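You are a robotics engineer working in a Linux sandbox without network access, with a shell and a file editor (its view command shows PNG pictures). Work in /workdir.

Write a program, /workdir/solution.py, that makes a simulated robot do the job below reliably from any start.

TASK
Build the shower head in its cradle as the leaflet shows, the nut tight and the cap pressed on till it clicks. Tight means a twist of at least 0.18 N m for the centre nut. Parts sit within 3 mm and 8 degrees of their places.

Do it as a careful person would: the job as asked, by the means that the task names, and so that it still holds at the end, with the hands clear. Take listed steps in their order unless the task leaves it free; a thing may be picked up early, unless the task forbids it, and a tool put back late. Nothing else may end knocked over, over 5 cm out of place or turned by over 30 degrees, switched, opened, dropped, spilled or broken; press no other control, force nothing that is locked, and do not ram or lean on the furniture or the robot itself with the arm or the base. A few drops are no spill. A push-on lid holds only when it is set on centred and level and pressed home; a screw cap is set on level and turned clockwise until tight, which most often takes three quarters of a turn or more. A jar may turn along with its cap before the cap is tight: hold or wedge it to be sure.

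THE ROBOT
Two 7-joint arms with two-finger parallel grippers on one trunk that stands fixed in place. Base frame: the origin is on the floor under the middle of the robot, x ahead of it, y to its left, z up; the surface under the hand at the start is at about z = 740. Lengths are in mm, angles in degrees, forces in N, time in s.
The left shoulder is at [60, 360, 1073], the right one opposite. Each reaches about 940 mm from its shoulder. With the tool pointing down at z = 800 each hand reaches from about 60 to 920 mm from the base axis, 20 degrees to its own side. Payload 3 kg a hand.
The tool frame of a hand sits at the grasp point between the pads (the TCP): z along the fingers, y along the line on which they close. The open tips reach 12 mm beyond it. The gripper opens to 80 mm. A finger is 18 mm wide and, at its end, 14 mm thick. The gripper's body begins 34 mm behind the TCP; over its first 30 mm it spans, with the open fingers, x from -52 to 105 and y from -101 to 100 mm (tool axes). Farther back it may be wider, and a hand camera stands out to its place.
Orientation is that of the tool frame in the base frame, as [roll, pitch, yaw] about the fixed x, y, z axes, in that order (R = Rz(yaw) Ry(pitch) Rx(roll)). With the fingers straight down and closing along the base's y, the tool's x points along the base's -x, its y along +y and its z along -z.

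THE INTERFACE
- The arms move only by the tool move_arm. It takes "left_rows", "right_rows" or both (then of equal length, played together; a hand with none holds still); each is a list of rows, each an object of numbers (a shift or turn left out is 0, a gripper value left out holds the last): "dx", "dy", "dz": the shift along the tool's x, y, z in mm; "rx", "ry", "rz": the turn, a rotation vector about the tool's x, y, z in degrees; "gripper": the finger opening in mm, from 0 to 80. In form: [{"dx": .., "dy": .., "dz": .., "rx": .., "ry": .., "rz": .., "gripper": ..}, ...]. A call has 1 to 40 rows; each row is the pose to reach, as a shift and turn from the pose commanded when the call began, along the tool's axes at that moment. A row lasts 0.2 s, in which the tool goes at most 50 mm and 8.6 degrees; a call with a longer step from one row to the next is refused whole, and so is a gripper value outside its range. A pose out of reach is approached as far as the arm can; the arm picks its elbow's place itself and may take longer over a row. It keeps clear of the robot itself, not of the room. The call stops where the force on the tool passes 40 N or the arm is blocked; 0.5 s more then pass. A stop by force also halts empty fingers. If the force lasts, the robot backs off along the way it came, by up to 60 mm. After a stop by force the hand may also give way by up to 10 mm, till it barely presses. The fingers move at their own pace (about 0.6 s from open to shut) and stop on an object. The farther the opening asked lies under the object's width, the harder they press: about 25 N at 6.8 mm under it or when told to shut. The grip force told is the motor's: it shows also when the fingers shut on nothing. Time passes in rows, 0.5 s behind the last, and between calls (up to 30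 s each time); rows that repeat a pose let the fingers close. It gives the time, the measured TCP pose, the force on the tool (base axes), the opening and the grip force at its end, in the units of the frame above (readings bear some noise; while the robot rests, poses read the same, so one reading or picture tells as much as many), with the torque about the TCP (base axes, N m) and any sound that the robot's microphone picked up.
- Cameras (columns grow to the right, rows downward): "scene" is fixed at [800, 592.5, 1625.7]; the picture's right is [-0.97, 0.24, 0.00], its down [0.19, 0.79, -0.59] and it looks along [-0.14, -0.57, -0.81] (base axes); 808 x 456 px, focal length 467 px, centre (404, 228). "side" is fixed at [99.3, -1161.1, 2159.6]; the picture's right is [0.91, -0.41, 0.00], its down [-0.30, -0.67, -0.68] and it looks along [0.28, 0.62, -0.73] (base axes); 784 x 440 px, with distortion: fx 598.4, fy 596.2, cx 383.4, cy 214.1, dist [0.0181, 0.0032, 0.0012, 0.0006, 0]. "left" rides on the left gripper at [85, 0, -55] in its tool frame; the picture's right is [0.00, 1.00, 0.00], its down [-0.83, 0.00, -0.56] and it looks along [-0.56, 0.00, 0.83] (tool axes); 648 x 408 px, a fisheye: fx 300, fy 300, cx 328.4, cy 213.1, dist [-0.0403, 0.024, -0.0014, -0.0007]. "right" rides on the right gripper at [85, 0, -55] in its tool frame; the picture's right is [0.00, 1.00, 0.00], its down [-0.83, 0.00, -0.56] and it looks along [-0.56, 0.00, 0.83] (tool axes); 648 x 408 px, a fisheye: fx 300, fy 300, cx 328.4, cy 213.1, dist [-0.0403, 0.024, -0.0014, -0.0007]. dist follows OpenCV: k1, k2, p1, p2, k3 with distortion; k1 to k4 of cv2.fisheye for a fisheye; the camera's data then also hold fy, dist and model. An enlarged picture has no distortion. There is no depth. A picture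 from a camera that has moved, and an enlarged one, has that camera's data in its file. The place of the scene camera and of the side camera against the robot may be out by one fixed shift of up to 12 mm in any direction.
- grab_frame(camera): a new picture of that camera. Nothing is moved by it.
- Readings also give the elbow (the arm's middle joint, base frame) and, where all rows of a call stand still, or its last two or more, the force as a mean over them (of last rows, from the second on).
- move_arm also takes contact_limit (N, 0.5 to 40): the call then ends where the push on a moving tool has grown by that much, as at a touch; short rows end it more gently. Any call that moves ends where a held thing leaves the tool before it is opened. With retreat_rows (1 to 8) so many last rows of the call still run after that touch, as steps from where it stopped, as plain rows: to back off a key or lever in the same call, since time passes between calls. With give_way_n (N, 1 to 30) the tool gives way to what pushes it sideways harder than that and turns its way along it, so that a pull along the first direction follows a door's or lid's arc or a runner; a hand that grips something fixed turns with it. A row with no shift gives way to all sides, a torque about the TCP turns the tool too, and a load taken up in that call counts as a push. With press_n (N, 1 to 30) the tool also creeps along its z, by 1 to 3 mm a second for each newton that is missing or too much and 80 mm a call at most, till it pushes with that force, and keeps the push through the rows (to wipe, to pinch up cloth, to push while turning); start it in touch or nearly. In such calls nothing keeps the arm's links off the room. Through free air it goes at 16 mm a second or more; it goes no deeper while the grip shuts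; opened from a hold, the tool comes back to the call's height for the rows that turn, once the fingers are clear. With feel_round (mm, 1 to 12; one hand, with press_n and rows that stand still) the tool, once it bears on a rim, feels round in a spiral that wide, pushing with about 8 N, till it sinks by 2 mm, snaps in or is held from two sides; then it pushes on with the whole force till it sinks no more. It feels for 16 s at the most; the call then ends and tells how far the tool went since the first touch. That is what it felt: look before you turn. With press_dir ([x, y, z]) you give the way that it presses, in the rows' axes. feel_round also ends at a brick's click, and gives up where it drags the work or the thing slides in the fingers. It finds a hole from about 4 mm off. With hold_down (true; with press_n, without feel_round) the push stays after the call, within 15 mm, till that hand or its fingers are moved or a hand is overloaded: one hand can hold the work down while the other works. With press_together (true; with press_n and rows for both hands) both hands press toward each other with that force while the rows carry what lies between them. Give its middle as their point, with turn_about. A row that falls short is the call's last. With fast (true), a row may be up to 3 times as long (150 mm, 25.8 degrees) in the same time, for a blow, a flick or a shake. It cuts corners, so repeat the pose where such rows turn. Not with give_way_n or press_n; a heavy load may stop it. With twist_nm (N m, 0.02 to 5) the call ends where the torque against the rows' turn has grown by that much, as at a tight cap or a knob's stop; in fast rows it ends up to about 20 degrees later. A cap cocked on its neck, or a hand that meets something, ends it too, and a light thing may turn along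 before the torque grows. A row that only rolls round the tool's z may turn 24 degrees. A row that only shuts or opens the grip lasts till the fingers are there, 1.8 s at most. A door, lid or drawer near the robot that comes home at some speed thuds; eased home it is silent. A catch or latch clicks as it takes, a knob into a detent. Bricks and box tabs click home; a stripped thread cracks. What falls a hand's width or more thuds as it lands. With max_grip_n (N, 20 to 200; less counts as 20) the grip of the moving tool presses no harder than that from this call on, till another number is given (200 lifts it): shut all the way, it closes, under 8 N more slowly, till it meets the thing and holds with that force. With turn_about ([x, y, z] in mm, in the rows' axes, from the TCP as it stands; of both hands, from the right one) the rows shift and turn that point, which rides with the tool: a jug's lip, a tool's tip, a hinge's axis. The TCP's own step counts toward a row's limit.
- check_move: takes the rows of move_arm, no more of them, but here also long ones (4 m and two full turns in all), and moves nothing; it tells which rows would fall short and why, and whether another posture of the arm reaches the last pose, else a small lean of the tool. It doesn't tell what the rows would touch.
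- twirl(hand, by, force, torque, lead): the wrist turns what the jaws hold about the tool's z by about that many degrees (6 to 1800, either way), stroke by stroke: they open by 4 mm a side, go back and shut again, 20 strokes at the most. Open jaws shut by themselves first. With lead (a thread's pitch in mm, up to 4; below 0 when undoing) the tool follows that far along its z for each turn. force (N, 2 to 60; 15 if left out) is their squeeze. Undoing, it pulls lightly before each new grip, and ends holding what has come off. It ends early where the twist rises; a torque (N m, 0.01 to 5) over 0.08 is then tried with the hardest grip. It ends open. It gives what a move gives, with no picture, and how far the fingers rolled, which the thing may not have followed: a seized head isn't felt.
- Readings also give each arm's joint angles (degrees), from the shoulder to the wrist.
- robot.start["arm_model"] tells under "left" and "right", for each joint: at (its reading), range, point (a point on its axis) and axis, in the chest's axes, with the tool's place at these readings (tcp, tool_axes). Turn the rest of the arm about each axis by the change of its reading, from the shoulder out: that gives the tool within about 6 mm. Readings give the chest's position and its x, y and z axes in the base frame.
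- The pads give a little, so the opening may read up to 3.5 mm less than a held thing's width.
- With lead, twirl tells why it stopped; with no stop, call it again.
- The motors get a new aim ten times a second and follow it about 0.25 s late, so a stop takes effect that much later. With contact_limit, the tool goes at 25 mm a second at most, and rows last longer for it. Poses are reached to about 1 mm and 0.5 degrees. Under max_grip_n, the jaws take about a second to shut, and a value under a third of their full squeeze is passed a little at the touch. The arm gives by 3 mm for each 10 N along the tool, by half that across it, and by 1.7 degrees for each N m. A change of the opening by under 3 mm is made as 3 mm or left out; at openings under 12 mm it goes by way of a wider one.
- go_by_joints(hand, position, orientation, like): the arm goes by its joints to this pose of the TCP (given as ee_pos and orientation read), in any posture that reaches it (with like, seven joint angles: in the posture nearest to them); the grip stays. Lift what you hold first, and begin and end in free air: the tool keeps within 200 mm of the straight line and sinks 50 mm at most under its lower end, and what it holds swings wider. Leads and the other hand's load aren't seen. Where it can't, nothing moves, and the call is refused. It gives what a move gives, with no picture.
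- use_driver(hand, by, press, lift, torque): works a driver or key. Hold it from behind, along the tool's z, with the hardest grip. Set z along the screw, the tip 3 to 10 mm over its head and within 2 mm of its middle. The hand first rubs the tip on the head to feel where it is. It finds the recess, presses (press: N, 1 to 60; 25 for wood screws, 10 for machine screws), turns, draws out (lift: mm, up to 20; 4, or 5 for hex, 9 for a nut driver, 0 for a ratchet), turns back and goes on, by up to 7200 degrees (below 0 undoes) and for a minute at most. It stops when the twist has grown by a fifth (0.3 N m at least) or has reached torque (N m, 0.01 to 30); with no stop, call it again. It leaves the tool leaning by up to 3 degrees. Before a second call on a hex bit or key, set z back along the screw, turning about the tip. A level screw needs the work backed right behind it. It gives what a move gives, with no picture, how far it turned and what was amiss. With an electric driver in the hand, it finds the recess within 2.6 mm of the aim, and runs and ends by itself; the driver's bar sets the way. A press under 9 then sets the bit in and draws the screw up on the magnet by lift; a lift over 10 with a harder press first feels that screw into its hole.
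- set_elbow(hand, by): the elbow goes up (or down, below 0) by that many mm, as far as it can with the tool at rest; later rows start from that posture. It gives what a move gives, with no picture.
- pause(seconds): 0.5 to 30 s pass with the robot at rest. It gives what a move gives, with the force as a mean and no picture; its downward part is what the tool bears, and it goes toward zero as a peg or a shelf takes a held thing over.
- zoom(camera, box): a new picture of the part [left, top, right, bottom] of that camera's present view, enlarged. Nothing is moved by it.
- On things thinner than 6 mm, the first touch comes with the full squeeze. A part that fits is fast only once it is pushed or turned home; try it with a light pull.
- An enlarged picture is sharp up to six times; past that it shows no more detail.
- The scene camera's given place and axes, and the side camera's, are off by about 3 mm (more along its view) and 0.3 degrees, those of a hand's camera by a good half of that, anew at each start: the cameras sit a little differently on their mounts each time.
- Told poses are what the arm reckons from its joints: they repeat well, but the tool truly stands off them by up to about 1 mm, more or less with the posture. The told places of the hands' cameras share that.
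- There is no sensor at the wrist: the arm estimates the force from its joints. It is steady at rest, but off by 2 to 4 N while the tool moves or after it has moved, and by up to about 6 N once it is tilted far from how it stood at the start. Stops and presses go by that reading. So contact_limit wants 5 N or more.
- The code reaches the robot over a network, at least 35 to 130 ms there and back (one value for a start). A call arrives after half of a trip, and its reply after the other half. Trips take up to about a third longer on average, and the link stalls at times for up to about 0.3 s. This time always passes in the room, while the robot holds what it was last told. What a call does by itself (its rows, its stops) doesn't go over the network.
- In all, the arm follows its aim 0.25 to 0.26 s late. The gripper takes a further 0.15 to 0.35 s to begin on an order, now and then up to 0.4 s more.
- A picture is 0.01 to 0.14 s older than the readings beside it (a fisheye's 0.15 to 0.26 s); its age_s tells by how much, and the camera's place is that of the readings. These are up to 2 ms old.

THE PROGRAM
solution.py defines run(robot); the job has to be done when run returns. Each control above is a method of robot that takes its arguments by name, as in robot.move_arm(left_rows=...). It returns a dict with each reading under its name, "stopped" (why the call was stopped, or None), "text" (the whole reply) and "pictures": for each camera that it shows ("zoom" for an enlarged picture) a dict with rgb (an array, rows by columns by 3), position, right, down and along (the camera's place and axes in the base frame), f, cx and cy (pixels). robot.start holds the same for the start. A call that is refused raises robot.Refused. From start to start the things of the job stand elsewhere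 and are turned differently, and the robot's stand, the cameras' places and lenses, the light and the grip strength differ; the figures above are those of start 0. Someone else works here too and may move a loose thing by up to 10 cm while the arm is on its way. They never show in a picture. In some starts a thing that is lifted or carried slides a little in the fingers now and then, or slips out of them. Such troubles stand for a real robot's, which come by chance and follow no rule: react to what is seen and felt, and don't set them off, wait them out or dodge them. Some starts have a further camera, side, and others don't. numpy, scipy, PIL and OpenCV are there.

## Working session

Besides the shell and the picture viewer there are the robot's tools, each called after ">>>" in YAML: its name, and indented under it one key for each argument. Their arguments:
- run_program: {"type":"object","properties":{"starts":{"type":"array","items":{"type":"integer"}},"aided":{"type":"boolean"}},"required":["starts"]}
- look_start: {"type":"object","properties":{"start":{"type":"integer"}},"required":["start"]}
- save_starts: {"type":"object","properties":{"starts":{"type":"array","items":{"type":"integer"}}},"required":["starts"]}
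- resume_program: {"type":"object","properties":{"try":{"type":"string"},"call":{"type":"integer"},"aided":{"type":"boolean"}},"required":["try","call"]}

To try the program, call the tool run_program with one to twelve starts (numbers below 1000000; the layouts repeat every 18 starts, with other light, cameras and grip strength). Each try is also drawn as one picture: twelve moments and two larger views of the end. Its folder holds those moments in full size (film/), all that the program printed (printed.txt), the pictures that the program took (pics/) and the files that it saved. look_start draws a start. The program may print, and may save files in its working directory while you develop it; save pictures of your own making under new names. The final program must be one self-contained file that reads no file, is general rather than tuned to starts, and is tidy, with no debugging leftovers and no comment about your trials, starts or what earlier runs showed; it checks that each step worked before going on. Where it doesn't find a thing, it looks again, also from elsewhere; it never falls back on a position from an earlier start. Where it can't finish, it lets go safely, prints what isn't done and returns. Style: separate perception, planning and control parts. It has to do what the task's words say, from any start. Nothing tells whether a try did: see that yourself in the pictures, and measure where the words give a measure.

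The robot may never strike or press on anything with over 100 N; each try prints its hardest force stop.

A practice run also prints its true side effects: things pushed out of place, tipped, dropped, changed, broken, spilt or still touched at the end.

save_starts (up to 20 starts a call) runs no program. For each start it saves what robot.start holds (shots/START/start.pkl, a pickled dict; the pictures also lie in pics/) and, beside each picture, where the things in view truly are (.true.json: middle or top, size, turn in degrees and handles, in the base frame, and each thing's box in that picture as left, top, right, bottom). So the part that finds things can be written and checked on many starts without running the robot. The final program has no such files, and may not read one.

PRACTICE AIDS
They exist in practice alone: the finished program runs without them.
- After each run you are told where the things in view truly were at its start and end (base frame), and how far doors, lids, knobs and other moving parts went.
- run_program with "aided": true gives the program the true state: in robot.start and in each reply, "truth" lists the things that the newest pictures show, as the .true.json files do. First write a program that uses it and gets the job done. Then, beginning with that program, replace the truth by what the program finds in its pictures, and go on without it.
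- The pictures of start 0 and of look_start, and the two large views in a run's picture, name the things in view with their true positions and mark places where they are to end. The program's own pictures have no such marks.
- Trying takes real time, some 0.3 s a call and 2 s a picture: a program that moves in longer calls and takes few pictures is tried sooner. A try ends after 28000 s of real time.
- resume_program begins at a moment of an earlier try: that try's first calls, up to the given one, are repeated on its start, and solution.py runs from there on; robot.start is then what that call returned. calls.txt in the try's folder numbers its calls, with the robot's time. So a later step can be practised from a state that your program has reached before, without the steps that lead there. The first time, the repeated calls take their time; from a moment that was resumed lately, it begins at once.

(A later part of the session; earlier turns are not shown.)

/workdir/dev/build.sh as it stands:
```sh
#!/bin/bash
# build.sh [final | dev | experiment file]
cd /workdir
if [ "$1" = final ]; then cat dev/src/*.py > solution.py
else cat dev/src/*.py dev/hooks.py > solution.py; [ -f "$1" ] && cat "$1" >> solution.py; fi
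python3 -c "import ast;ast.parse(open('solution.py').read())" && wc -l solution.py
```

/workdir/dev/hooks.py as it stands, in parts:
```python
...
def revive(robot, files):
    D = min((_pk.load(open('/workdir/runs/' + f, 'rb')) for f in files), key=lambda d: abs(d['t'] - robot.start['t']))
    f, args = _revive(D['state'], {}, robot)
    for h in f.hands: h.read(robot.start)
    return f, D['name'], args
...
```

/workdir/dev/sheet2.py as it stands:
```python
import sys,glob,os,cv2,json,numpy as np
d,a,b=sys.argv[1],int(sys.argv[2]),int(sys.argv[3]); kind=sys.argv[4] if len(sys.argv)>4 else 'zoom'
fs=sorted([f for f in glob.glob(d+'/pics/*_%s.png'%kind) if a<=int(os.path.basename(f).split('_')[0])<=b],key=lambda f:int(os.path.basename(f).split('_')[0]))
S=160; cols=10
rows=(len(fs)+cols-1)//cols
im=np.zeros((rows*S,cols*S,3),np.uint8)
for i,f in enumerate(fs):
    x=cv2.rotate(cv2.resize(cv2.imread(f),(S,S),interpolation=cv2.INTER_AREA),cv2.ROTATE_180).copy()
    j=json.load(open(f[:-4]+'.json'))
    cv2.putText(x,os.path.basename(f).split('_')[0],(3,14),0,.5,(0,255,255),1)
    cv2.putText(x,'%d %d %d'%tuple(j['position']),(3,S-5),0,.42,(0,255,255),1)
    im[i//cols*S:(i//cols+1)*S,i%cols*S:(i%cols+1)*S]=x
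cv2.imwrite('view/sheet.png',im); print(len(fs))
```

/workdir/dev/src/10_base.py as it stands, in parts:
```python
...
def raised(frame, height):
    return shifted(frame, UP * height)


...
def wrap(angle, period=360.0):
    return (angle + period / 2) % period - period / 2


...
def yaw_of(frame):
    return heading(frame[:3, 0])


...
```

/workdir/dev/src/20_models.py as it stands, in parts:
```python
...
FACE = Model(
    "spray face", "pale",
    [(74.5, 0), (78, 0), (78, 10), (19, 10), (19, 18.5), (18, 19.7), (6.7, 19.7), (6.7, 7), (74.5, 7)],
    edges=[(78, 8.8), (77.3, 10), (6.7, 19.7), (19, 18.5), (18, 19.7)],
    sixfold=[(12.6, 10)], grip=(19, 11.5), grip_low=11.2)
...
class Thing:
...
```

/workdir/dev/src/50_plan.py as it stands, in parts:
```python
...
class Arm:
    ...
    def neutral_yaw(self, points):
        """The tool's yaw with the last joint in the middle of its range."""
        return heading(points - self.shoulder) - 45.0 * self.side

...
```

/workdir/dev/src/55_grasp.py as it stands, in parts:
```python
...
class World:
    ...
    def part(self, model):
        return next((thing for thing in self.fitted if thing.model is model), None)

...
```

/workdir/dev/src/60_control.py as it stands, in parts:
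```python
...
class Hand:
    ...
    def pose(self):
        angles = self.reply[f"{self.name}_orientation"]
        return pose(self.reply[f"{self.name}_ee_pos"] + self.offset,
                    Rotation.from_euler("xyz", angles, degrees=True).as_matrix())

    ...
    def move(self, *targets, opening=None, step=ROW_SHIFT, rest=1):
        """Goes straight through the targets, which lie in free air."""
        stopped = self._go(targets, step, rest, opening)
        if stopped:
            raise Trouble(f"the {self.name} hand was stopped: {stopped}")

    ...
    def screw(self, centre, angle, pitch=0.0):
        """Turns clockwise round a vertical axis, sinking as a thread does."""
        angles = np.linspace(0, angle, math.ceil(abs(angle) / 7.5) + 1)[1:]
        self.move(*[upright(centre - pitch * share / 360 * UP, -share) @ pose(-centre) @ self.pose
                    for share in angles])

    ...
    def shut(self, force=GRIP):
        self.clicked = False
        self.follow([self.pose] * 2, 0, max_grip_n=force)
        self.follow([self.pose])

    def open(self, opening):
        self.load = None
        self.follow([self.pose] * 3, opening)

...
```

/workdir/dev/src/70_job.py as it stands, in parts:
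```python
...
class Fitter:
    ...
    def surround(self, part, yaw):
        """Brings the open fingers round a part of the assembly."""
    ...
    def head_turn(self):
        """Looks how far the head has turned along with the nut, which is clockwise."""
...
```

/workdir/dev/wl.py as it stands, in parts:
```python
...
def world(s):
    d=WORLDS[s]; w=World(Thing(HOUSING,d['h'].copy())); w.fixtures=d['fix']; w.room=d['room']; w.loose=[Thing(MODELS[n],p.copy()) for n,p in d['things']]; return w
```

```bash
cd /workdir; awk '{$1="";$2="";print}' runs/067_start749000/calls.txt | sort | uniq -c; cat runs/067_start749000/printed.txt; tail -75 runs/067_start749000/calls.txt | tr '\n' ';'; echo; echo; tail -90 runs/067_start388073/calls.txt | tr '\n' ';'; cat dev/hooks.py
```

```text
     40   s grab_frame
    448   s move_arm
     79   s zoom
The shower head is built.
493 882.4 s move_arm;494 883.6 s move_arm;495 884.7 s move_arm;496 885.9 s move_arm;497 887.0 s move_arm;498 888.2 s move_arm;499 889.8 s move_arm;500 892.1 s move_arm;501 893.5 s move_arm;502 894.2 s move_arm;503 895.4 s move_arm;504 896.6 s move_arm;505 897.7 s move_arm;506 898.9 s move_arm;507 900.1 s move_arm;508 901.2 s move_arm;509 902.8 s move_arm;510 903.7 s move_arm;511 905.8 s move_arm;512 909.9 s move_arm;513 911.7 s move_arm;514 911.7 s zoom;515 914.9 s move_arm;516 914.9 s zoom;517 919.3 s move_arm;518 921.4 s move_arm;519 923.3 s move_arm;520 924.1 s move_arm;521 925.0 s move_arm;522 926.4 s move_arm;523 927.8 s move_arm;524 930.2 s move_arm;525 930.2 s zoom;526 933.4 s move_arm;527 935.5 s move_arm;528 937.1 s move_arm;529 937.9 s move_arm;530 938.9 s move_arm;531 940.6 s move_arm;532 942.0 s move_arm;533 944.4 s move_arm;534 944.5 s zoom;535 947.8 s move_arm;536 950.0 s move_arm;537 951.4 s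 move_arm;538 952.1 s move_arm;539 953.1 s move_arm;540 954.0 s move_arm;541 955.4 s move_arm;542 957.8 s move_arm;543 957.8 s zoom;544 964.3 s move_arm;545 964.4 s zoom;546 965.8 s move_arm;547 968.3 s move_arm;548 970.2 s move_arm;549 971.0 s move_arm;550 972.1 s move_arm;551 977.8 s move_arm;552 978.0 s zoom;553 978.2 s zoom;554 979.0 s move_arm;555 980.2 s move_arm;556 981.1 s move_arm;557 982.9 s move_arm;558 984.5 s move_arm;559 985.8 s move_arm;560 988.6 s move_arm;561 988.7 s zoom;562 988.9 s zoom;563 992.0 s move_arm;564 996.2 s move_arm;565 997.4 s move_arm;566 998.2 s move_arm;567 1001.3 s move_arm;

479 874.0 s move_arm;480 875.2 s move_arm;481 876.8 s move_arm;482 879.2 s move_arm;483 880.4 s move_arm;484 881.2 s move_arm;485 882.4 s move_arm;486 883.6 s move_arm;487 885.0 s move_arm;488 886.2 s move_arm;489 887.4 s move_arm;490 888.6 s move_arm;491 890.2 s move_arm;492 892.6 s move_arm;493 894.0 s move_arm;494 894.8 s move_arm;495 896.0 s move_arm;496 897.2 s move_arm;497 898.4 s move_arm;498 899.6 s move_arm;499 900.8 s move_arm;500 902.0 s move_arm;501 903.4 s move_arm;502 904.4 s move_arm;503 906.4 s move_arm;504 909.9 s move_arm;505 911.7 s move_arm;506 911.8 s zoom;507 914.7 s move_arm;508 914.8 s zoom;509 919.4 s move_arm;510 921.6 s move_arm;511 923.0 s move_arm;512 923.8 s move_arm;513 924.8 s move_arm;514 926.4 s move_arm;515 927.8 s move_arm;516 930.2 s move_arm;517 930.3 s zoom;518 933.5 s move_arm;519 935.7 s move_arm;520 937.6 s move_arm;521 938.4 s move_arm;522 939.4 s move_arm;523 941.0 s move_arm;524 942.5 s move_arm;525 945.0 s move_arm;526 945.1 s zoom;527 948.3 s move_arm;528 950.5 s move_arm;529 951.9 s move_arm;530 952.7 s move_arm;531 953.7 s move_arm;532 955.3 s move_arm;533 956.7 s move_arm;534 959.1 s move_arm;535 959.2 s zoom;536 962.5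 s move_arm;537 964.7 s move_arm;538 966.6 s move_arm;539 967.4 s move_arm;540 968.4 s move_arm;541 970.0 s move_arm;542 971.4 s move_arm;543 973.8 s move_arm;544 973.9 s zoom;545 980.9 s move_arm;546 981.0 s zoom;547 982.5 s move_arm;548 984.9 s move_arm;549 986.8 s move_arm;550 987.6 s move_arm;551 988.8 s move_arm;552 995.1 s move_arm;553 995.2 s zoom;554 995.4 s zoom;555 996.3 s move_arm;556 997.5 s move_arm;557 998.7 s move_arm;558 1000.5 s move_arm;559 1001.9 s move_arm;560 1003.3 s move_arm;561 1006.1 s move_arm;562 1006.2 s zoom;563 1006.5 s zoom;564 1009.9 s move_arm;565 1015.0 s move_arm;566 1016.2 s move_arm;567 1017.1 s move_arm;568 1020.6 s move_arm;

# ================= DEV ONLY =================
import pickle as _pk, os as _os, sys as _sys, traceback as _tb
np.set_printoptions(precision=2, suppress=True, linewidth=200)
_LOG = open('log.txt', 'w')
def log(*a):
    print(*a, file=_LOG); _LOG.flush()
_STD = ('t:', 'left_', 'right_', 'chest', 'left joints', 'right joints')
_SEEN = {}
def _truth(s):
    T = s.truth
    if isinstance(T, dict): T = [t for v in T.values() for t in (v['things'] if isinstance(v, dict) and 'things' in v else v if isinstance(v, list) else [])]
    for t in T:
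        if not isinstance(t, dict) or 'centre' not in t: continue
        key = (t['name'], *t['centre'], t.get('yaw'), t.get('tilt'))
        if key not in _SEEN:
            _SEEN[key] = 1; log('   TRUE #%d %s %s yaw %s tilt %s' % (s.n, t['name'], t['centre'], t.get('yaw'), t.get('tilt')))
class _Proxy:
    def __init__(s, robot):
        s._r = robot; s.start = robot.start; s.Refused = robot.Refused; s.n = 0; s.truth = {}; s.last = robot.start; s.t = 0
    def __getattr__(s, name):
        f = getattr(s._r, name)
        def call(**kw):
            s.n += 1
            try: r = f(**kw)
            except s.Refused as e:
                log('#%d %s REFUSED %s' % (s.n, name, e)); raise
            if 'truth' in r: s.truth = r['truth']; _truth(s)
            if name in ('zoom', 'grab_frame'): return r
            s.last = r; s.t = r.get('t', s.t)
            h = kw.get('hand') or ('left' if 'left_rows' in kw else 'right')
            rows = kw.get(h + '_rows')
            o = {k: v for k, v in kw.items() if not k.endswith('_rows') and k != 'hand'}
            extra = ' | '.join(l for l in r['text'].split('\n') if not l.startswith(_STD))
            oth = r.get(('left' if h == 'right' else 'right') + '_wrist_force', [0])
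            if np.abs(oth).max() > 8: extra += ' OTHER F%s' % oth
            if name == 'check_move':
                if 'fall short' in extra: log('#%d check %s' % (s.n, extra))
                return r
            log('#%d t=%s %s %s n=%s g=%s %s -> %s %s F%s T%s w=%s gf=%s J%s %s' % (s.n, r.get('t'), h[0].upper(), name if name != 'move_arm' else '', len(rows) if rows else '', rows[-1].get('gripper', '') if rows else '', o or '',
                r.get(h + '_ee_pos'), r.get(h + '_orientation'), r.get(h + '_wrist_force'), r.get(h + '_wrist_torque'), r.get(h + '_gripper_width'), r.get(h + '_grasp_force'), str([round(a) for a in r.get(h + '_joint angles', [])]).replace(' ', ''), extra))
            return r
        return call
_PROXY = [None]; _FITS = []
_solve = EdgeFit.solve
def _solve_logged(self):
    f = _solve(self); n = _PROXY[0].n if _PROXY[0] else 0; k = len(_FITS); _FITS.append(1)
    m = self.thing.model
    log('   fit%d #%d %s %s tilt %.1f yaw %.1f sup %.2f n %d (moved %s)' % (k, n, m.name, f.pose[:3, 3], tilt_of(f.pose), yaw_of(f.pose), f.support, f.count, f.pose[:3, 3] - self.thing.pose[:3, 3]))
    _os.makedirs('fits', exist_ok=True)
    im = (255 * (self.view.rgb[..., ::-1] / 255.) ** 0.7).astype(np.uint8).copy()
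    if f.count:
        for u in self.view.project(apply(f.pose, self.points)):
            cv2.circle(im, (int(u[0] * 16), int(u[1] * 16)), 14, (0, 255, 0) if f.support > .55 else (0, 0, 255), -1, cv2.LINE_AA, 4)
    im = cv2.rotate(im, cv2.ROTATE_180).copy()
    cv2.putText(im, '%d #%d %s %.2f' % (k, n, m.name, f.support), (5, 22), 0, .7, (0, 255, 255), 2)
    cv2.imwrite('fits/%03d.jpg' % k, im)
    return f
EdgeFit.solve = _solve_logged
def _desc(a):
    if isinstance(a, Step): return a.model.name + ('' if a.socket is None else str(a.socket))
    if isinstance(a, Model): return a.name
    if isinstance(a, Thing): return '%s@%s tilt %.1f yaw %.1f' % (a.model.name, a.pose[:3, 3], tilt_of(a.pose), yaw_of(a.pose))
    if isinstance(a, Grasp): return 'grasp(%s %s yaw %.0f lean %.0f open %.0f cost %.1f)' % (_desc(a.part), 'L' if a.arm.side > 0 else 'R', a.arm.yaw(a.tool), -np.degrees(np.arcsin(a.local[2, 0])), a.opening, a.cost)
    if isinstance(a, np.ndarray) and a.shape == (4, 4): return '%s yaw %.1f' % (a[:3, 3], yaw_of(a))
    if isinstance(a, np.ndarray) and a.shape == (3,): return str(a)
    if isinstance(a, (World, TopView, Hand)) or callable(a): return ''
    return str(a)
def _wrap(cls, name, after=None):
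    f = cls.__dict__[name]
    if isinstance(f, staticmethod): return
    def g(self, *a, **k):
        log('>> %s %s  [call %d]' % (name, ' '.join(_desc(x) for x in a), _PROXY[0].n))
        try: r = f(self, *a, **k)
        except Trouble as e:
            log('!! TROUBLE in %s: %s' % (name, e)); raise
        if r is not None: log('<< %s %s' % (name, _desc(r)))
        if after: after(self, *a)
        return r
    setattr(cls, name, g)
_NS = [0]
def _after_update(w, tv):
    log('   loose', [(t.model.name[:9], *np.round(t.middle).astype(int).tolist()) for t in w.loose])
    COL = np.array([(90,60,30),(255,255,255),(0,0,0),(0,255,0),(255,120,0),(0,0,255),(0,200,200),(0,130,255),(110,150,190)], float)
    sh, seen = tv.layer(7); im = (np.stack(list(sh.values()), -1)[..., :9] @ COL * seen[..., None]).astype(np.uint8)
    im[w.fixtures > 10] = im[w.fixtures > 10] * .5 + [60, 0, 60]; im[w.fixtures == 10] = (20, 70, 130)
    for x in w.things(): cv2.circle(im, tuple(int(v) for v in ((x.middle[:2] - AREA_CORNER) / 2)[::-1]), int(x.model.radius / 2 + 3), (255, 0, 255), 1)
    cv2.imwrite('survey%d.png' % _NS[0], im[::-1, ::-1]); _NS[0] += 1
if 'Fitter' in globals():
    for _n in [n for n, f in vars(Fitter).items() if callable(f) and n not in ('__init__', 'use', 'build', 'check_load', 'measure_load', 'persist', 'look_down', 'recover')]: _wrap(Fitter, _n)
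    _wrap(Fitter, 'measure_load', lambda s: log('   load', s.hand.load.pose[:3, 3], turn_vector(np.diag([-1., 1, -1]) @ s.hand.load.pose[:3, :3] @ turn([0, 0, -yaw_of(pose(rotation=np.diag([-1., 1, -1])) @ s.hand.load.pose)]))))
    _wrap(World, 'update', _after_update)
    _wrap(Lookout, 'find_world', lambda s: log('   offsets', [h.offset for h in s.hands], [h.mount[:3, 3] for h in s.hands]))
_OBJ = {('m', m.name): m for m in [HOUSING, *(s.model for s in STEPS)]}
_OBJ.update({('s', i): s for i, s in enumerate(STEPS)})
def _plain(o, memo):
    """objects as dicts, so that no class has to be importable"""
    if id(o) in memo: return {'@ref': memo[id(o)]}
    if isinstance(o, _Proxy): return {'@robot': 1}
    if isinstance(o, (Model, Step)): return {'@obj': next(k for k, v in _OBJ.items() if v is o)}
    if isinstance(o, (Hand, Fitter, Lookout, World, Thing, Arm, Grasp, Release, Sweep)):
        memo[id(o)] = n = len(memo)
        return {'@cls': type(o).__name__, '@id': n, '@d': {k: _plain(v, memo) for k, v in vars(o).items() if k != 'reply'}}
    if isinstance(o, list): return [_plain(v, memo) for v in o]
    return o
def _revive(o, memo, robot):
    if isinstance(o, list): return [_revive(v, memo, robot) for v in o]
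    if isinstance(o, dict):
        if '@ref' in o: return memo[o['@ref']]
        if '@robot' in o: return robot
        if '@obj' in o: return _OBJ[o['@obj']]
        if '@cls' in o:
            memo[o['@id']] = x = object.__new__(globals()[o['@cls']])
            for k, v in o['@d'].items(): setattr(x, k, _revive(v, memo, robot))
            return x
    return o
def _dumping(name):
    f = getattr(Fitter, name)
    def g(self, *a):
        _os.makedirs('states', exist_ok=True); memo = {}
        _pk.dump(dict(t=_PROXY[0].t, name=name, state=_plain([self, list(a)], memo)), open('states/%d_%s.pkl' % (_PROXY[0].n, name), 'wb'))
        return f(self, *a)
    setattr(Fitter, name, g)
for _n in ('bring_in', 'retrieve', 'run_nut_down', 'tighten_nut', 'turn_back', 'press_cap'): _dumping(_n)
def revive(robot, files):
    D = min((_pk.load(open('/workdir/runs/' + f, 'rb')) for f in files), key=lambda d: abs(d['t'] - robot.start['t']))
    f, args = _revive(D['state'], {}, robot)
    for h in f.hands: h.read(robot.start)
    return f, D['name'], args
_main = globals().get('run')
def run(robot):
    _PROXY[0] = p = _Proxy(robot)
    try:
        (globals().get('experiment') or _main)(p)
    except Exception:
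        log(_tb.format_exc()); raise
```

```bash
cd /workdir; python3 dev/sheet2.py runs/067_start749000 370 700; cp view/sheet.png view/s1.png; python3 dev/sheet2.py runs/067_start388073 420 700; cp view/sheet.png view/s2.png; python3 dev/sheet2.py runs/067_start799999 135 200;  python3 -c "
import cv2,numpy as np
cv2.imwrite('view/sheet.png',np.vstack([cv2.imread('view/s1.png'),cv2.imread('view/s2.png'),cv2.imread('view/sheet.png')]))"
```

```text
23
19
10
```

View /workdir/view/sheet.png

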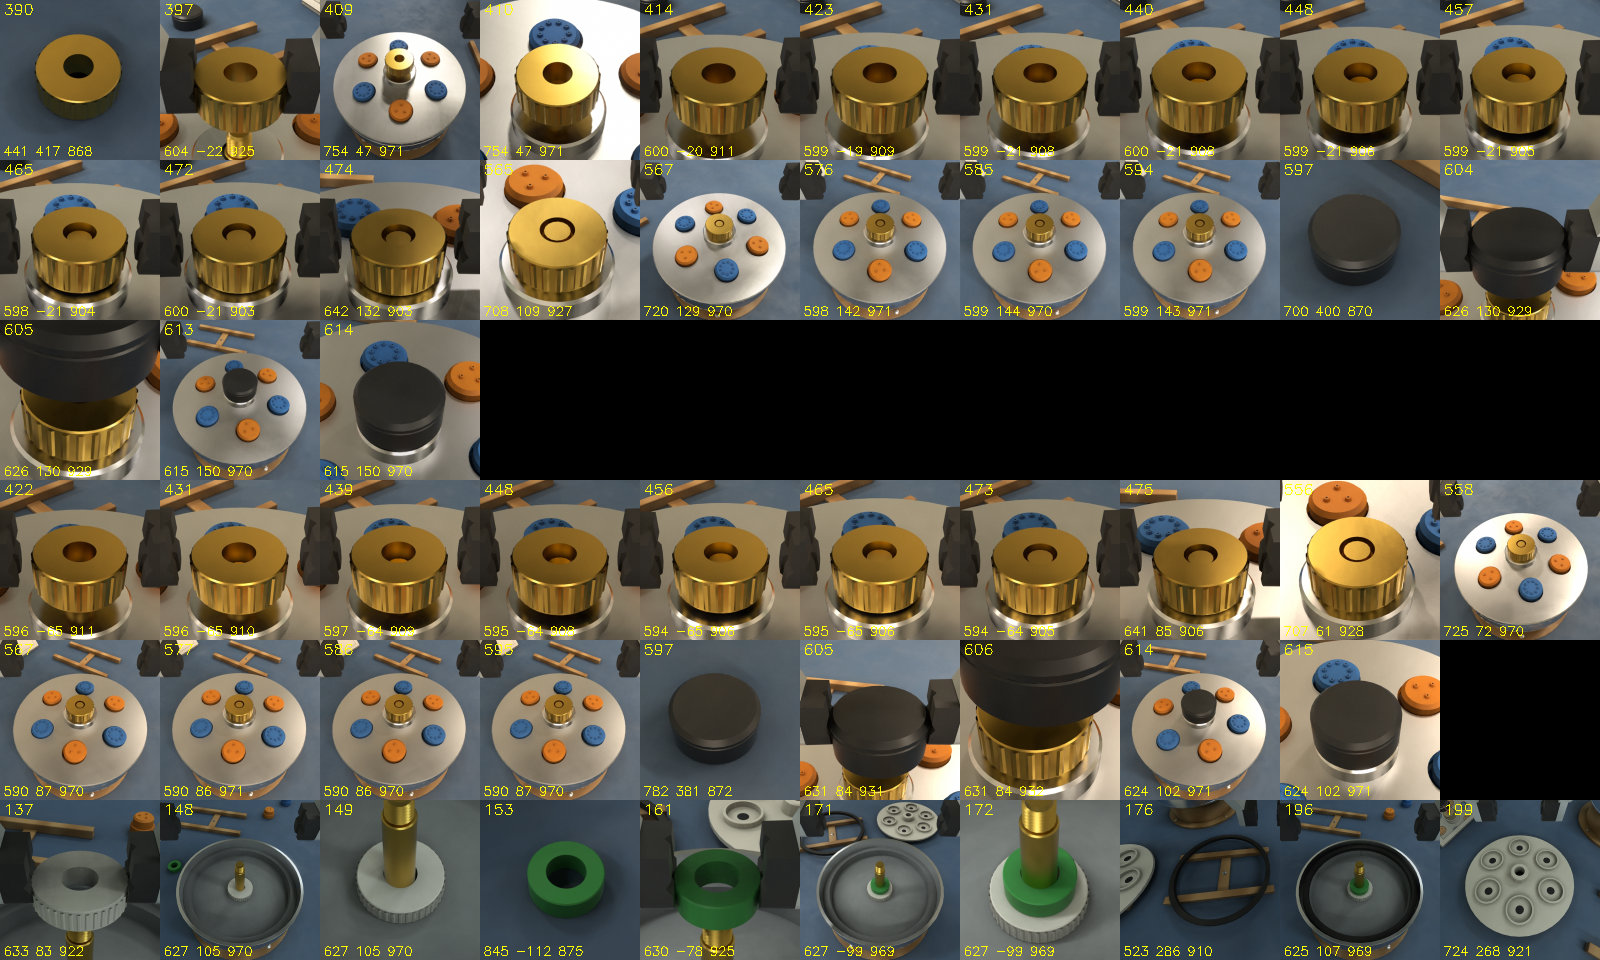

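```bash
cd /workdir; dev/build.sh dev
```

```text
2380 solution.py
```

>>> run_program:
  starts: [749000,388073]
  aided: true

```text
start 749000: the program ran to its end; ended at 1179 s after 661 calls; force stops 0; side effects: none; picture: runs/068_start749000/film.png
truly, at the start (base frame, mm): white strainer middle [446.0, 104.0, 744.0], turned -146.0 degrees; flow limiter middle [474.0, -266.0, 744.0], turned 49.0 degrees; rubber seal middle [585.0, 245.0, 753.0], turned -90.0 degrees; pod carrier middle [629.0, 433.0, 747.0], turned -12.0 degrees; rain pod middle [623.0, -64.0, 750.0], turned 2.0 degrees; mist pod middle [380.0, -64.0, 750.0], turned -56.0 degrees; rain pod middle [517.0, -16.0, 750.0], turned -180.0 degrees; mist pod middle [799.0, 35.0, 750.0], turned 22.0 degrees; rain pod middle [536.0, -92.0, 750.0], turned 87.0 degrees; mist pod middle [732.0, -63.0, 750.0], turned -167.0 degrees; pulse turbine middle [802.0, -60.0, 745.0], turned 177.0 degrees; spray face middle [677.0, -332.0, 750.0], turned 154.0 degrees; centre nut middle [532.0, 30.0, 746.0], turned 10.0 degrees; trim cap middle [760.0, 338.0, 748.0], turned 2.0 degrees; shower housing middle [650.0, 50.0, 796.0], turned -90.0 degrees
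truly, at the end (base frame, mm): white strainer middle [649.0, 49.0, 793.0], turned -154.0 degrees; flow limiter middle [650.0, 49.0, 802.0], turned 68.0 degrees; rubber seal middle [649.0, 49.0, 804.0], turned -71.0 degrees; pod carrier middle [650.0, 49.0, 814.0], turned -31.0 degrees; rain pod middle [672.0, 9.0, 821.0], turned 50.0 degrees; mist pod middle [696.0, 48.0, 821.0], turned -70.0 degrees; rain pod middle [604.0, 49.0, 821.0], turned -155.0 degrees; mist pod middle [626.0, 10.0, 821.0], turned 111.0 degrees; rain pod middle [673.0, 88.0, 821.0], turned 93.0 degrees; mist pod middle [628.0, 89.0, 821.0], turned 168.0 degrees; pulse turbine middle [650.0, 48.0, 816.0], turned -151.0 degrees; spray face middle [649.0, 49.0, 825.0], turned 29.0 degrees; centre nut middle [650.0, 49.0, 841.0], turned 166.0 degrees; trim cap middle [650.0, 49.0, 843.0], turned -23.0 degrees
Trying again: the strainer isn't where it was seen.
Trying again: the spray face slipped out of the right hand.
Trying again: the spray face lies in the housing, but not in its place.
The shower head is built.

start 388073: the program ran to its end; ended at 964 s after 531 calls; force stops 0; side effects: none; picture: runs/068_start388073/film.png
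truly, at the start (base frame, mm): white strainer middle [409.0, -50.0, 744.0], turned -7.0 degrees; flow limiter middle [517.0, -145.0, 744.0], turned -53.0 degrees; rubber seal middle [585.0, 198.0, 753.0], turned -91.0 degrees; pod carrier middle [765.0, 195.0, 757.0], turned -90.0 degrees; rain pod middle [588.0, -304.0, 750.0], turned -17.0 degrees; mist pod middle [513.0, -89.0, 750.0], turned 123.0 degrees; rain pod middle [358.0, -365.0, 750.0], turned -128.0 degrees; mist pod middle [478.0, -318.0, 750.0], turned -176.0 degrees; rain pod middle [613.0, -209.0, 750.0], turned 112.0 degrees; mist pod middle [507.0, -404.0, 750.0], turned -70.0 degrees; pulse turbine middle [694.0, -360.0, 745.0], turned -175.0 degrees; spray face middle [759.0, -272.0, 757.0], turned 28.0 degrees; centre nut middle [596.0, 335.0, 746.0], turned -5.0 degrees; trim cap middle [843.0, 318.0, 748.0], turned -60.0 degrees; shower housing middle [650.0, 0.0, 796.0], turned -90.0 degrees
truly, at the end (base frame, mm): white strainer middle [649.0, 1.0, 793.0], turned -14.0 degrees; flow limiter middle [649.0, 1.0, 802.0], turned -54.0 degrees; rubber seal middle [649.0, 0.0, 804.0], turned -83.0 degrees; pod carrier middle [649.0, 0.0, 814.0], turned -92.0 degrees; rain pod middle [672.0, 39.0, 821.0], turned 7.0 degrees; mist pod middle [625.0, -38.0, 821.0], turned 110.0 degrees; rain pod middle [603.0, 2.0, 821.0], turned -77.0 degrees; mist pod middle [627.0, 41.0, 821.0], turned -140.0 degrees; rain pod middle [670.0, -40.0, 821.0], turned 124.0 degrees; mist pod middle [694.0, -1.0, 821.0], turned -34.0 degrees; pulse turbine middle [649.0, 1.0, 816.0], turned -158.0 degrees; spray face middle [649.0, 1.0, 825.0], turned 28.0 degrees; centre nut middle [649.0, 0.0, 841.0],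 turned 82.0 degrees; trim cap middle [649.0, 0.0, 843.0], turned -88.0 degrees
Trying again: the fingers didn't close on the flow limiter.
The shower head is built.
```

```bash
cd /workdir; dev/build.sh final; cmp solution.py dev/old/solution_064.py && echo restored; for s in 749000 388073; do echo == $s; awk '/>> turn_back/{p=1} />> bring_in trim/{p=0} p' runs/068_start$s/log.txt | grep -v "TRUE.*\(pod \|strainer\|limiter\|seal\|turbine\|cap\|nut\)" | sed 's/J\[[^]]*\]//' | cut -c1-230; done
```

```text
2243 solution.py
restored
== 749000
>> turn_back   [call 624]
>> head_turn   [call 624]
#625 t=1116.1 L  n=9 g=80.0  -> [663.6, 67.6, 916.0] [-179.8, 0.0, 47.3] F[-2.5, -2.1, 0.4] T[0.18, -0.24, -0.13] w=80.0 gf=0.0  
   fit168 #626 spray face [649.59  48.97 816.04] tilt 0.0 yaw -3.3 sup 0.79 n 437 (moved [-0.44 -2.08  0.75])
   fit169 #626 spray face [649.59  48.97 816.04] tilt 0.1 yaw -3.3 sup 0.79 n 437 (moved [-0.45 -2.07  0.74])
   fit170 #626 spray face [649.58  48.98 815.91] tilt 0.1 yaw 28.3 sup 0.52 n 438 (moved [-0.45 -2.06  0.61])
   fit171 #626 spray face [649.58  48.97 816.03] tilt 0.1 yaw 56.7 sup 0.79 n 437 (moved [-0.45 -2.07  0.74])
<< head_turn 3.2696087695085367
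>> surround spray face@[649.59  48.97 815.3 ] tilt 0.0 yaw -3.3 -63.26960876950854  [call 626]
#627 t=1120.6 L  n=15 g=48.0  -> [650.4, 48.7, 863.5] [179.8, 0.0, 116.8] F[0.2, -1.4, 1.2] T[0.16, -0.02, -0.11] w=48.1 gf=0.0  
#628 t=1122.8 L  n=8 g= {'contact_limit': 7.0} -> [649.2, 48.5, 838.6] [-179.8, 0.2, 116.8] F[-0.8, -1.9, 2.2] T[0.11, -0.15, -0.09] w=47.9 gf=0.0  
#629 t=1124.1 L  n=2 g=0.0 {'max_grip_n': 60.0} -> [649.4, 49.0, 838.6] [-179.9, 0.2, 116.8] F[-0.8, -1.5, 1.7] T[0.2, -0.36, 0.03] w=37.4 gf=30.2  
#630 t=1125.0 L  n=1 g=  -> [649.4, 49.0, 838.6] [-179.9, 0.2, 116.8] F[-0.7, -1.1, 2.0] T[0.06, -0.07, -0.23] w=37.4 gf=29.4  
   TRUE #631 spray face [649.0, 49.0, 825.0] yaw 29.0 tilt 0
   TRUE #631 shower housing [650.0, 49.0, 796.0] yaw -91.0 tilt 0
#631 t=1126.0 L  n=2 g=  -> [649.4, 48.9, 838.5] [-179.9, 0.2, 120.6] F[-1.1, -1.8, 2.4] T[0.21, -0.25, -0.02] w=37.4 gf=30.6  
#632 t=1127.6 L  n=3 g=42.0  -> [649.4, 48.9, 838.5] [-179.9, 0.2, 120.7] F[-1.2, -1.4, 2.6] T[0.13, -0.16, 0.0] w=42.4 gf=0.0  
#633 t=1129.0 L  n=4 g=  -> [649.2, 48.8, 863.3] [180.0, 0.2, 120.7] F[-0.8, -0.8, -0.5] T[0.05, -0.14, -0.1] w=42.4 gf=0.1  
>> head_turn   [call 633]
#634 t=1131.4 L  n=9 g=80.0  -> [639.3, 68.5, 915.1] [-179.9, -0.1, 117.3] F[0.1, -1.0, 1.4] T[0.13, -0.03, -0.13] w=80.0 gf=0.0  
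   fit172 #635 spray face [649.52  49.08 816.02] tilt 0.1 yaw -0.9 sup 0.72 n 444 (moved [-0.07  0.11  0.72])
   fit173 #635 spray face [649.52  49.08 816.02] tilt 0.1 yaw -0.9 sup 0.72 n 444 (moved [-0.07  0.11  0.72])
   fit174 #635 spray face [649.49  49.17 815.9 ] tilt 0.1 yaw 29.2 sup 0.47 n 445 (moved [-0.1   0.21  0.6 ])
   fit175 #635 spray face [649.52  49.08 816.  ] tilt 0.1 yaw 59.1 sup 0.73 n 441 (moved [-0.07  0.11  0.7 ])
<< head_turn 0.9049967355267938
== 388073
>> turn_back   [call 494]
>> head_turn   [call 494]
#495 t=900.0 L  n=9 g=80.0  -> [664.7, 15.6, 915.7] [180.0, -0.3, 43.6] F[-1.7, -0.3, -0.8] T[0.08, -0.2, -0.07] w=79.9 gf=0.1  
   fit144 #496 spray face [648.76   1.18 815.55] tilt 0.1 yaw -1.6 sup 0.79 n 441 (moved [0.14 0.14 0.52])
   fit145 #496 spray face [648.77   1.19 815.54] tilt 0.1 yaw -1.6 sup 0.79 n 441 (moved [0.14 0.14 0.51])
   fit146 #496 spray face [648.77   1.17 815.37] tilt 0.1 yaw 30.0 sup 0.53 n 443 (moved [0.15 0.12 0.34])
   fit147 #496 spray face [648.75   1.19 815.55] tilt 0.1 yaw 58.4 sup 0.79 n 441 (moved [0.13 0.14 0.52])
<< head_turn 1.580710574139438
>> surround spray face@[648.76   1.18 815.03] tilt 0.0 yaw -1.6 -61.58071057413943  [call 496]
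#497 t=904.7 L  n=16 g=48.0  -> [648.9, 2.5, 863.2] [-179.8, 0.0, 118.5] F[-2.0, -0.1, 0.5] T[-0.06, -0.2, 0.04] w=48.0 gf=0.1  
#498 t=906.9 L  n=8 g= {'contact_limit': 7.0} -> [649.5, 2.0, 839.0] [179.7, 0.0, 118.4] F[-2.2, -1.5, 1.5] T[0.21, -0.11, 0.05] w=48.0 gf=0.1  
#499 t=908.3 L  n=2 g=0.0 {'max_grip_n': 60.0} -> [649.2, 2.0, 839.0] [179.9, 0.0, 118.4] F[-2.6, -1.1, 1.5] T[0.09, 0.05, -0.05] w=37.5 gf=23.9  
#500 t=909.1 L  n=1 g=  -> [649.2, 2.0, 839.0] [179.9, 0.0, 118.4] F[-2.7, -1.3, 1.4] T[0.1, 0.06, -0.02] w=37.5 gf=24.2  
#501 t=910.1 L  n=2 g=  -> [649.3, 1.9, 839.0] [179.9, 0.0, 120.3] F[-1.5, -1.7, 1.2] T[0.16, -0.11, -0.23] w=37.5 gf=23.9  
#502 t=911.7 L  n=3 g=42.0  -> [649.3, 1.9, 839.0] [179.9, 0.0, 120.8] F[-1.5, -1.8, 1.1] T[0.16, -0.11, -0.03] w=41.4 gf=0.0  
#503 t=913.1 L  n=4 g=  -> [649.1, 1.8, 863.9] [179.9, 0.0, 120.8] F[-3.2, -0.1, -0.3] T[-0.02, -0.24, -0.02] w=41.4 gf=0.1  
>> head_turn   [call 503]
#504 t=915.6 L  n=9 g=80.0  -> [638.4, 18.2, 915.4] [180.0, 0.3, 123.4] F[-1.2, -1.8, 0.3] T[0.1, -0.22, -0.04] w=79.5 gf=0.0  
   fit148 #505 spray face [648.81   1.54 815.72] tilt 0.0 yaw -1.4 sup 0.77 n 442 (moved [0.05 0.35 0.69])
   fit149 #505 spray face [648.81   1.54 815.72] tilt 0.0 yaw -1.4 sup 0.77 n 441 (moved [0.06 0.35 0.69])
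   fit150 #505 spray face [648.84   1.57 815.59] tilt 0.0 yaw 27.3 sup 0.52 n 442 (moved [0.08 0.38 0.56])
   fit151 #505 spray face [648.81   1.53 815.7 ] tilt 0.0 yaw 58.6 sup 0.76 n 440 (moved [0.06 0.35 0.66])
<< head_turn 1.3970850924846125
```

```bash
cd /workdir; cat > solution.py <<'EOF'
def run(robot):
    print(robot.start["text"])
EOF
python3 - <<'EOF'
import numpy as np
for r in ('067_start749000',):
    L=[l.split() for l in open(f'runs/{r}/calls.txt')]
    t=[float(l[1]) for l in L]
    for i in range(395,len(L)):
        print(L[i][0], L[i][3][:4], round(t[i]-t[i-1],1), end=' | ')
EOF
```

```text
396 move 0.7 | 397 move 4.8 | 398 move 3.5 | 399 move 1.6 | 400 move 4.6 | 401 move 3.5 | 402 zoom 0.1 | 403 move 1.4 | 404 move 0.8 | 405 move 4.8 | 406 move 3.5 | 407 move 1.6 | 408 move 4.6 | 409 move 3.5 | 410 zoom 0.1 | 411 move 1.4 | 412 move 0.8 | 413 move 4.8 | 414 move 3.5 | 415 move 2.4 | 416 move 4.6 | 417 move 3.6 | 418 zoom 0.3 | 419 move 1.5 | 420 move 0.7 | 421 move 4.6 | 422 move 2.0 | 423 move 4.6 | 424 zoom 0.1 | 425 move 4.9 | 426 zoom 0.0 | 427 move 4.1 | 428 move 2.0 | 429 move 2.7 | 430 move 2.5 | 431 move 1.2 | 432 move 0.8 | 433 move 1.1 | 434 move 1.2 | 435 move 1.1 | 436 move 1.2 | 437 move 1.2 | 438 move 1.1 | 439 move 1.6 | 440 move 2.4 | 441 move 1.3 | 442 move 0.8 | 443 move 1.1 | 444 move 1.2 | 445 move 1.1 | 446 move 1.3 | 447 move 1.2 | 448 move 1.1 | 449 move 1.4 | 450 move 2.3 | 451 move 1.4 | 452 move 0.8 | 453 move 1.2 | 454 move 1.1 | 455 move 1.2 | 456 move 1.1 | 457 move 1.2 | 458 move 1.2 | 459 move 1.3 | 460 move 2.4 | 461 move 1.4 | 462 move 0.7 | 463 move 1.2 | 464 move 1.2 | 465 move 1.1 | 466 move 1.2 | 467 move 1.2 | 468 move 1.1 | 469 move 1.6 | 470 move 2.3 | 471 move 1.4 | 472 move 0.7 | 473 move 1.2 | 474 move 1.2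 | 475 move 1.2 | 476 move 1.1 | 477 move 1.2 | 478 move 1.2 | 479 move 1.5 | 480 move 2.4 | 481 move 1.4 | 482 move 0.7 | 483 move 1.2 | 484 move 1.2 | 485 move 1.1 | 486 move 1.2 | 487 move 1.1 | 488 move 1.2 | 489 move 1.4 | 490 move 2.3 | 491 move 1.2 | 492 move 0.7 | 493 move 1.2 | 494 move 1.2 | 495 move 1.1 | 496 move 1.2 | 497 move 1.1 | 498 move 1.2 | 499 move 1.6 | 500 move 2.3 | 501 move 1.4 | 502 move 0.7 | 503 move 1.2 | 504 move 1.2 | 505 move 1.1 | 506 move 1.2 | 507 move 1.2 | 508 move 1.1 | 509 move 1.6 | 510 move 0.9 | 511 move 2.1 | 512 move 4.1 | 513 move 1.8 | 514 zoom 0.0 | 515 move 3.2 | 516 zoom 0.0 | 517 move 4.4 | 518 move 2.1 | 519 move 1.9 | 520 move 0.8 | 521 move 0.9 | 522 move 1.4 | 523 move 1.4 | 524 move 2.4 | 525 zoom 0.0 | 526 move 3.2 | 527 move 2.1 | 528 move 1.6 | 529 move 0.8 | 530 move 1.0 | 531 move 1.7 | 532 move 1.4 | 533 move 2.4 | 534 zoom 0.1 | 535 move 3.3 | 536 move 2.2 | 537 move 1.4 | 538 move 0.7 | 539 move 1.0 | 540 move 0.9 | 541 move 1.4 | 542 move 2.4 | 543 zoom 0.0 | 544 move 6.5 | 545 zoom 0.1 | 546 move 1.4 | 547 move 2.5 | 548 move 1.9 | 549 move 0.8 | 550 move 1.1 | 551 move 5.7 | 552 zoom 0.2 | 553 zoom 0.2 | 554 move 0.8 | 555 move 1.2 | 556 move 0.9 | 557 move 1.8 | 558 move 1.6 | 559 move 1.3 | 560 move 2.8 | 561 zoom 0.1 | 562 zoom 0.2 | 563 move 3.1 | 564 move 4.2 | 565 move 1.2 | 566 move 0.8 | 567 move 3.1 | 
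```

>>> resume_program:
  try: "067_start749000"
  call: 540

```text
start 749000: the program ran to its end; ended at 954 s after 0 calls; force stops 2, the hardest at 40 N; side effects: hk face is still touched; picture: runs/069_start749000/film.png
truly, at the start (base frame, mm): white strainer middle [446.0, 104.0, 744.0], turned -146.0 degrees; flow limiter middle [474.0, -266.0, 744.0], turned 49.0 degrees; rubber seal middle [585.0, 245.0, 753.0], turned -90.0 degrees; pod carrier middle [629.0, 433.0, 747.0], turned -12.0 degrees; rain pod middle [623.0, -64.0, 750.0], turned 2.0 degrees; mist pod middle [380.0, -64.0, 750.0], turned -56.0 degrees; rain pod middle [517.0, -16.0, 750.0], turned -180.0 degrees; mist pod middle [799.0, 35.0, 750.0], turned 22.0 degrees; rain pod middle [536.0, -92.0, 750.0], turned 87.0 degrees; mist pod middle [732.0, -63.0, 750.0], turned -167.0 degrees; pulse turbine middle [802.0, -60.0, 745.0], turned 177.0 degrees; spray face middle [677.0, -332.0, 750.0], turned 154.0 degrees; centre nut middle [532.0, 30.0, 746.0], turned 10.0 degrees; trim cap middle [760.0, 338.0, 748.0], turned 2.0 degrees; shower housing middle [650.0, 50.0, 796.0], turned -90.0 degrees
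truly, at the end (base frame, mm): white strainer middle [650.0, 50.0, 793.0], turned -143.0 degrees; flow limiter middle [651.0, 50.0, 802.0], turned 67.0 degrees; rubber seal middle [649.0, 50.0, 804.0], turned -72.0 degrees; pod carrier middle [650.0, 50.0, 814.0], turned -32.0 degrees; rain pod middle [672.0, 9.0, 821.0], turned 52.0 degrees; mist pod middle [696.0, 48.0, 821.0], turned -69.0 degrees; rain pod middle [604.0, 51.0, 821.0], turned -160.0 degrees; mist pod middle [626.0, 11.0, 821.0], turned 151.0 degrees; rain pod middle [674.0, 88.0, 821.0], turned 95.0 degrees; mist pod middle [629.0, 90.0, 821.0], turned -173.0 degrees; pulse turbine middle [651.0, 50.0, 816.0], turned -149.0 degrees; spray face middle [651.0, 50.0, 825.0], turned 148.0 degrees; centre nut middle [650.0, 50.0, 841.0], turned -59.0 degrees; trim cap middle [760.0, 338.0, 748.0], turned 2.0 degrees; shower housing middle [650.0, 50.0, 796.0], turned -92.0 degrees; leaflet middle [996.0, 93.0, 873.0], turned -93.0 degrees
t: 954.0
left_ee_pos: [651.4, 49.2, 838.4]
left_orientation: [180.0, 0.0, 120.5]
left_wrist_force: [-0.5, -0.2, 2.1]
left_mean force: [-0.68, 0.05, 7.27]
left_wrist_torque: [0.08, -0.23, -0.05]
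left_gripper_width: 42.2
left_grasp_force: 0.0
left_joint angles: [27.9, 37.9, -0.2, 99.5, 0.2, 42.6, -31.9]
left_elbow: [289.0, 239.0, 1271.9]
right_ee_pos: [401.0, -399.0, 1019.6]
right_orientation: [-179.9, 0.1, 179.9]
right_wrist_force: [0.2, -1.2, 0.0]
right_mean force: [0.28, -1.14, -0.13]
right_wrist_torque: [0.03, -0.09, 0.06]
right_gripper_width: 0.0
right_grasp_force: 23.5
right_joint angles: [-9.4, -33.6, 3.0, 159.0, 2.0, 54.4, -7.9]
right_elbow: [-44.1, -338.0, 1382.0]
left joints allow a turn about the tool's z of: [200.0, -180.0]
chest position: [-0.0, -0.1, 1073.1]
chest axes: [[1.0, 0.0, 0.0], [0.0, 1.0, 0.0], [0.0, 0.0, 1.0]]
stops so far: 2, the hardest at 40 N
stopped in row 1 (left hand): the force on the tool passed its limit at 40 N (the readings are from after the stop); the commanded pose is now the measured one
```

```bash
cd /workdir; ls runs/068_start749000/states | grep turn; ls runs/068_start388073/states | grep turn; cat > dev/e20.py <<'EOF'

def experiment(robot):
    f, name, args = revive(robot, ['068_start749000/states/624_turn_back.pkl'])
    face, hand = f.world.part(FACE), f.hand
    angle = f.head_turn()
    print('face', face.pose[:3, 3], 'angle', round(angle, 2))
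    k = 0
    for lift in (-0.7, 0, 1.5):
        for stroke in (-4, 4, -6, 6):
            neutral = hand.arm.neutral_yaw(face.middle)
            f.surround(Thing(FACE, raised(face.pose, lift)), neutral + wrap(yaw_of(face.pose) - neutral, 60))
            hand.shut(60); s0 = hand.reply['stopped']; z = hand.pose[2, 3]; fz = hand.force[2]
            hand.screw(face.middle, stroke)
            hand.open(FACE.width + 4); s1 = hand.reply['stopped']; mean = hand.reply.get('left_mean force')
            hand.move(raised(hand.pose, 25), step=8, rest=0)
            new = f.head_turn()
            print('lift', lift, 'z %.1f fz %.1f' % (z, fz), 'stroke', stroke, 'moved %.1f' % (new - angle), 'mean', mean, 'STOP' if s1 or s0 else '')
            angle = new
EOF
dev/build.sh dev/e20.py
```

```text
624_turn_back.pkl
494_turn_back.pkl
2398 solution.py
```

>>> resume_program:
  try: "067_start749000"
  call: 513

```text
start 749000: the program ran to its end; ended at 1086 s after 110 calls; force stops 2, the hardest at 40 N; side effects: none; picture: runs/070_start749000/film.png
truly, at the start (base frame, mm): white strainer middle [446.0, 104.0, 744.0], turned -146.0 degrees; flow limiter middle [474.0, -266.0, 744.0], turned 49.0 degrees; rubber seal middle [585.0, 245.0, 753.0], turned -90.0 degrees; pod carrier middle [629.0, 433.0, 747.0], turned -12.0 degrees; rain pod middle [623.0, -64.0, 750.0], turned 2.0 degrees; mist pod middle [380.0, -64.0, 750.0], turned -56.0 degrees; rain pod middle [517.0, -16.0, 750.0], turned -180.0 degrees; mist pod middle [799.0, 35.0, 750.0], turned 22.0 degrees; rain pod middle [536.0, -92.0, 750.0], turned 87.0 degrees; mist pod middle [732.0, -63.0, 750.0], turned -167.0 degrees; pulse turbine middle [802.0, -60.0, 745.0],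 turned 177.0 degrees; spray face middle [677.0, -332.0, 750.0], turned 154.0 degrees; centre nut middle [532.0, 30.0, 746.0], turned 10.0 degrees; trim cap middle [760.0, 338.0, 748.0], turned 2.0 degrees; shower housing middle [650.0, 50.0, 796.0], turned -90.0 degrees
truly, at the end (base frame, mm): white strainer middle [650.0, 51.0, 793.0], turned -146.0 degrees; flow limiter middle [650.0, 51.0, 802.0], turned 64.0 degrees; rubber seal middle [649.0, 51.0, 804.0], turned -75.0 degrees; pod carrier middle [651.0, 51.0, 814.0], turned -35.0 degrees; rain pod middle [670.0, 10.0, 821.0], turned 49.0 degrees; mist pod middle [697.0, 47.0, 821.0], turned -74.0 degrees; rain pod middle [605.0, 55.0, 821.0], turned -163.0 degrees; mist pod middle [624.0, 13.0, 821.0], turned 150.0 degrees; rain pod middle [677.0, 89.0, 821.0], turned 93.0 degrees; mist pod middle [631.0, 93.0, 821.0], turned -176.0 degrees; pulse turbine middle [651.0, 51.0, 816.0], turned -152.0 degrees; spray face middle [650.0, 51.0, 825.0], turned 145.0 degrees; centre nut middle [650.0, 51.0, 841.0], turned -61.0 degrees; trim cap middle [760.0, 338.0, 748.0], turned 2.0 degrees; shower housing middle [650.0, 51.0, 796.0], turned -95.0 degrees; leaflet middle [996.0, 93.0, 873.0], turned -93.0 degrees
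face [650.54  49.24 815.3 ] angle 3.39
lift -0.7 z 839.2 fz 4.8 stroke -4 moved -0.2 mean [0.04, -1.9, 3.74] 
lift -0.7 z 839.0 fz 4.6 stroke 4 moved 1.6 mean [-1.94, -1.42, 7.32] STOP
lift -0.7 z 839.1 fz 6.5 stroke -6 moved 0.0 mean [-0.83, -0.35, 2.79] 
lift -0.7 z 839.1 fz 4.3 stroke 6 moved 1.5 mean [-1.64, 0.31, 4.07] 
lift 0 z 839.2 fz 1.9 stroke -4 moved -2.5 mean [-0.16, -1.57, 2.35] 
lift 0 z 838.6 fz 2.0 stroke 4 moved 2.8 mean [-1.15, -1.92, 1.5] 
lift 0 z 839.2 fz 0.3 stroke -6 moved -4.4 mean [-0.79, -1.17, 1.29] 
lift 0 z 839.0 fz 2.9 stroke 6 moved 4.3 mean [-0.52, 0.06, 2.82] 
lift 1.5 z 840.2 fz 3.3 stroke -4 moved -2.6 mean [-0.4, -0.51, 3.12] 
lift 1.5 z 839.8 fz 2.4 stroke 4 moved 1.4 mean [-0.55, -2.26, 2.37] 
lift 1.5 z 839.9 fz 2.2 stroke -6 moved -3.9 mean [-0.54, -1.81, 0.38] 
lift 1.5 z 840.8 fz 2.1 stroke 6 moved 3.6 mean [-0.25, -2.52, 2.59]
```

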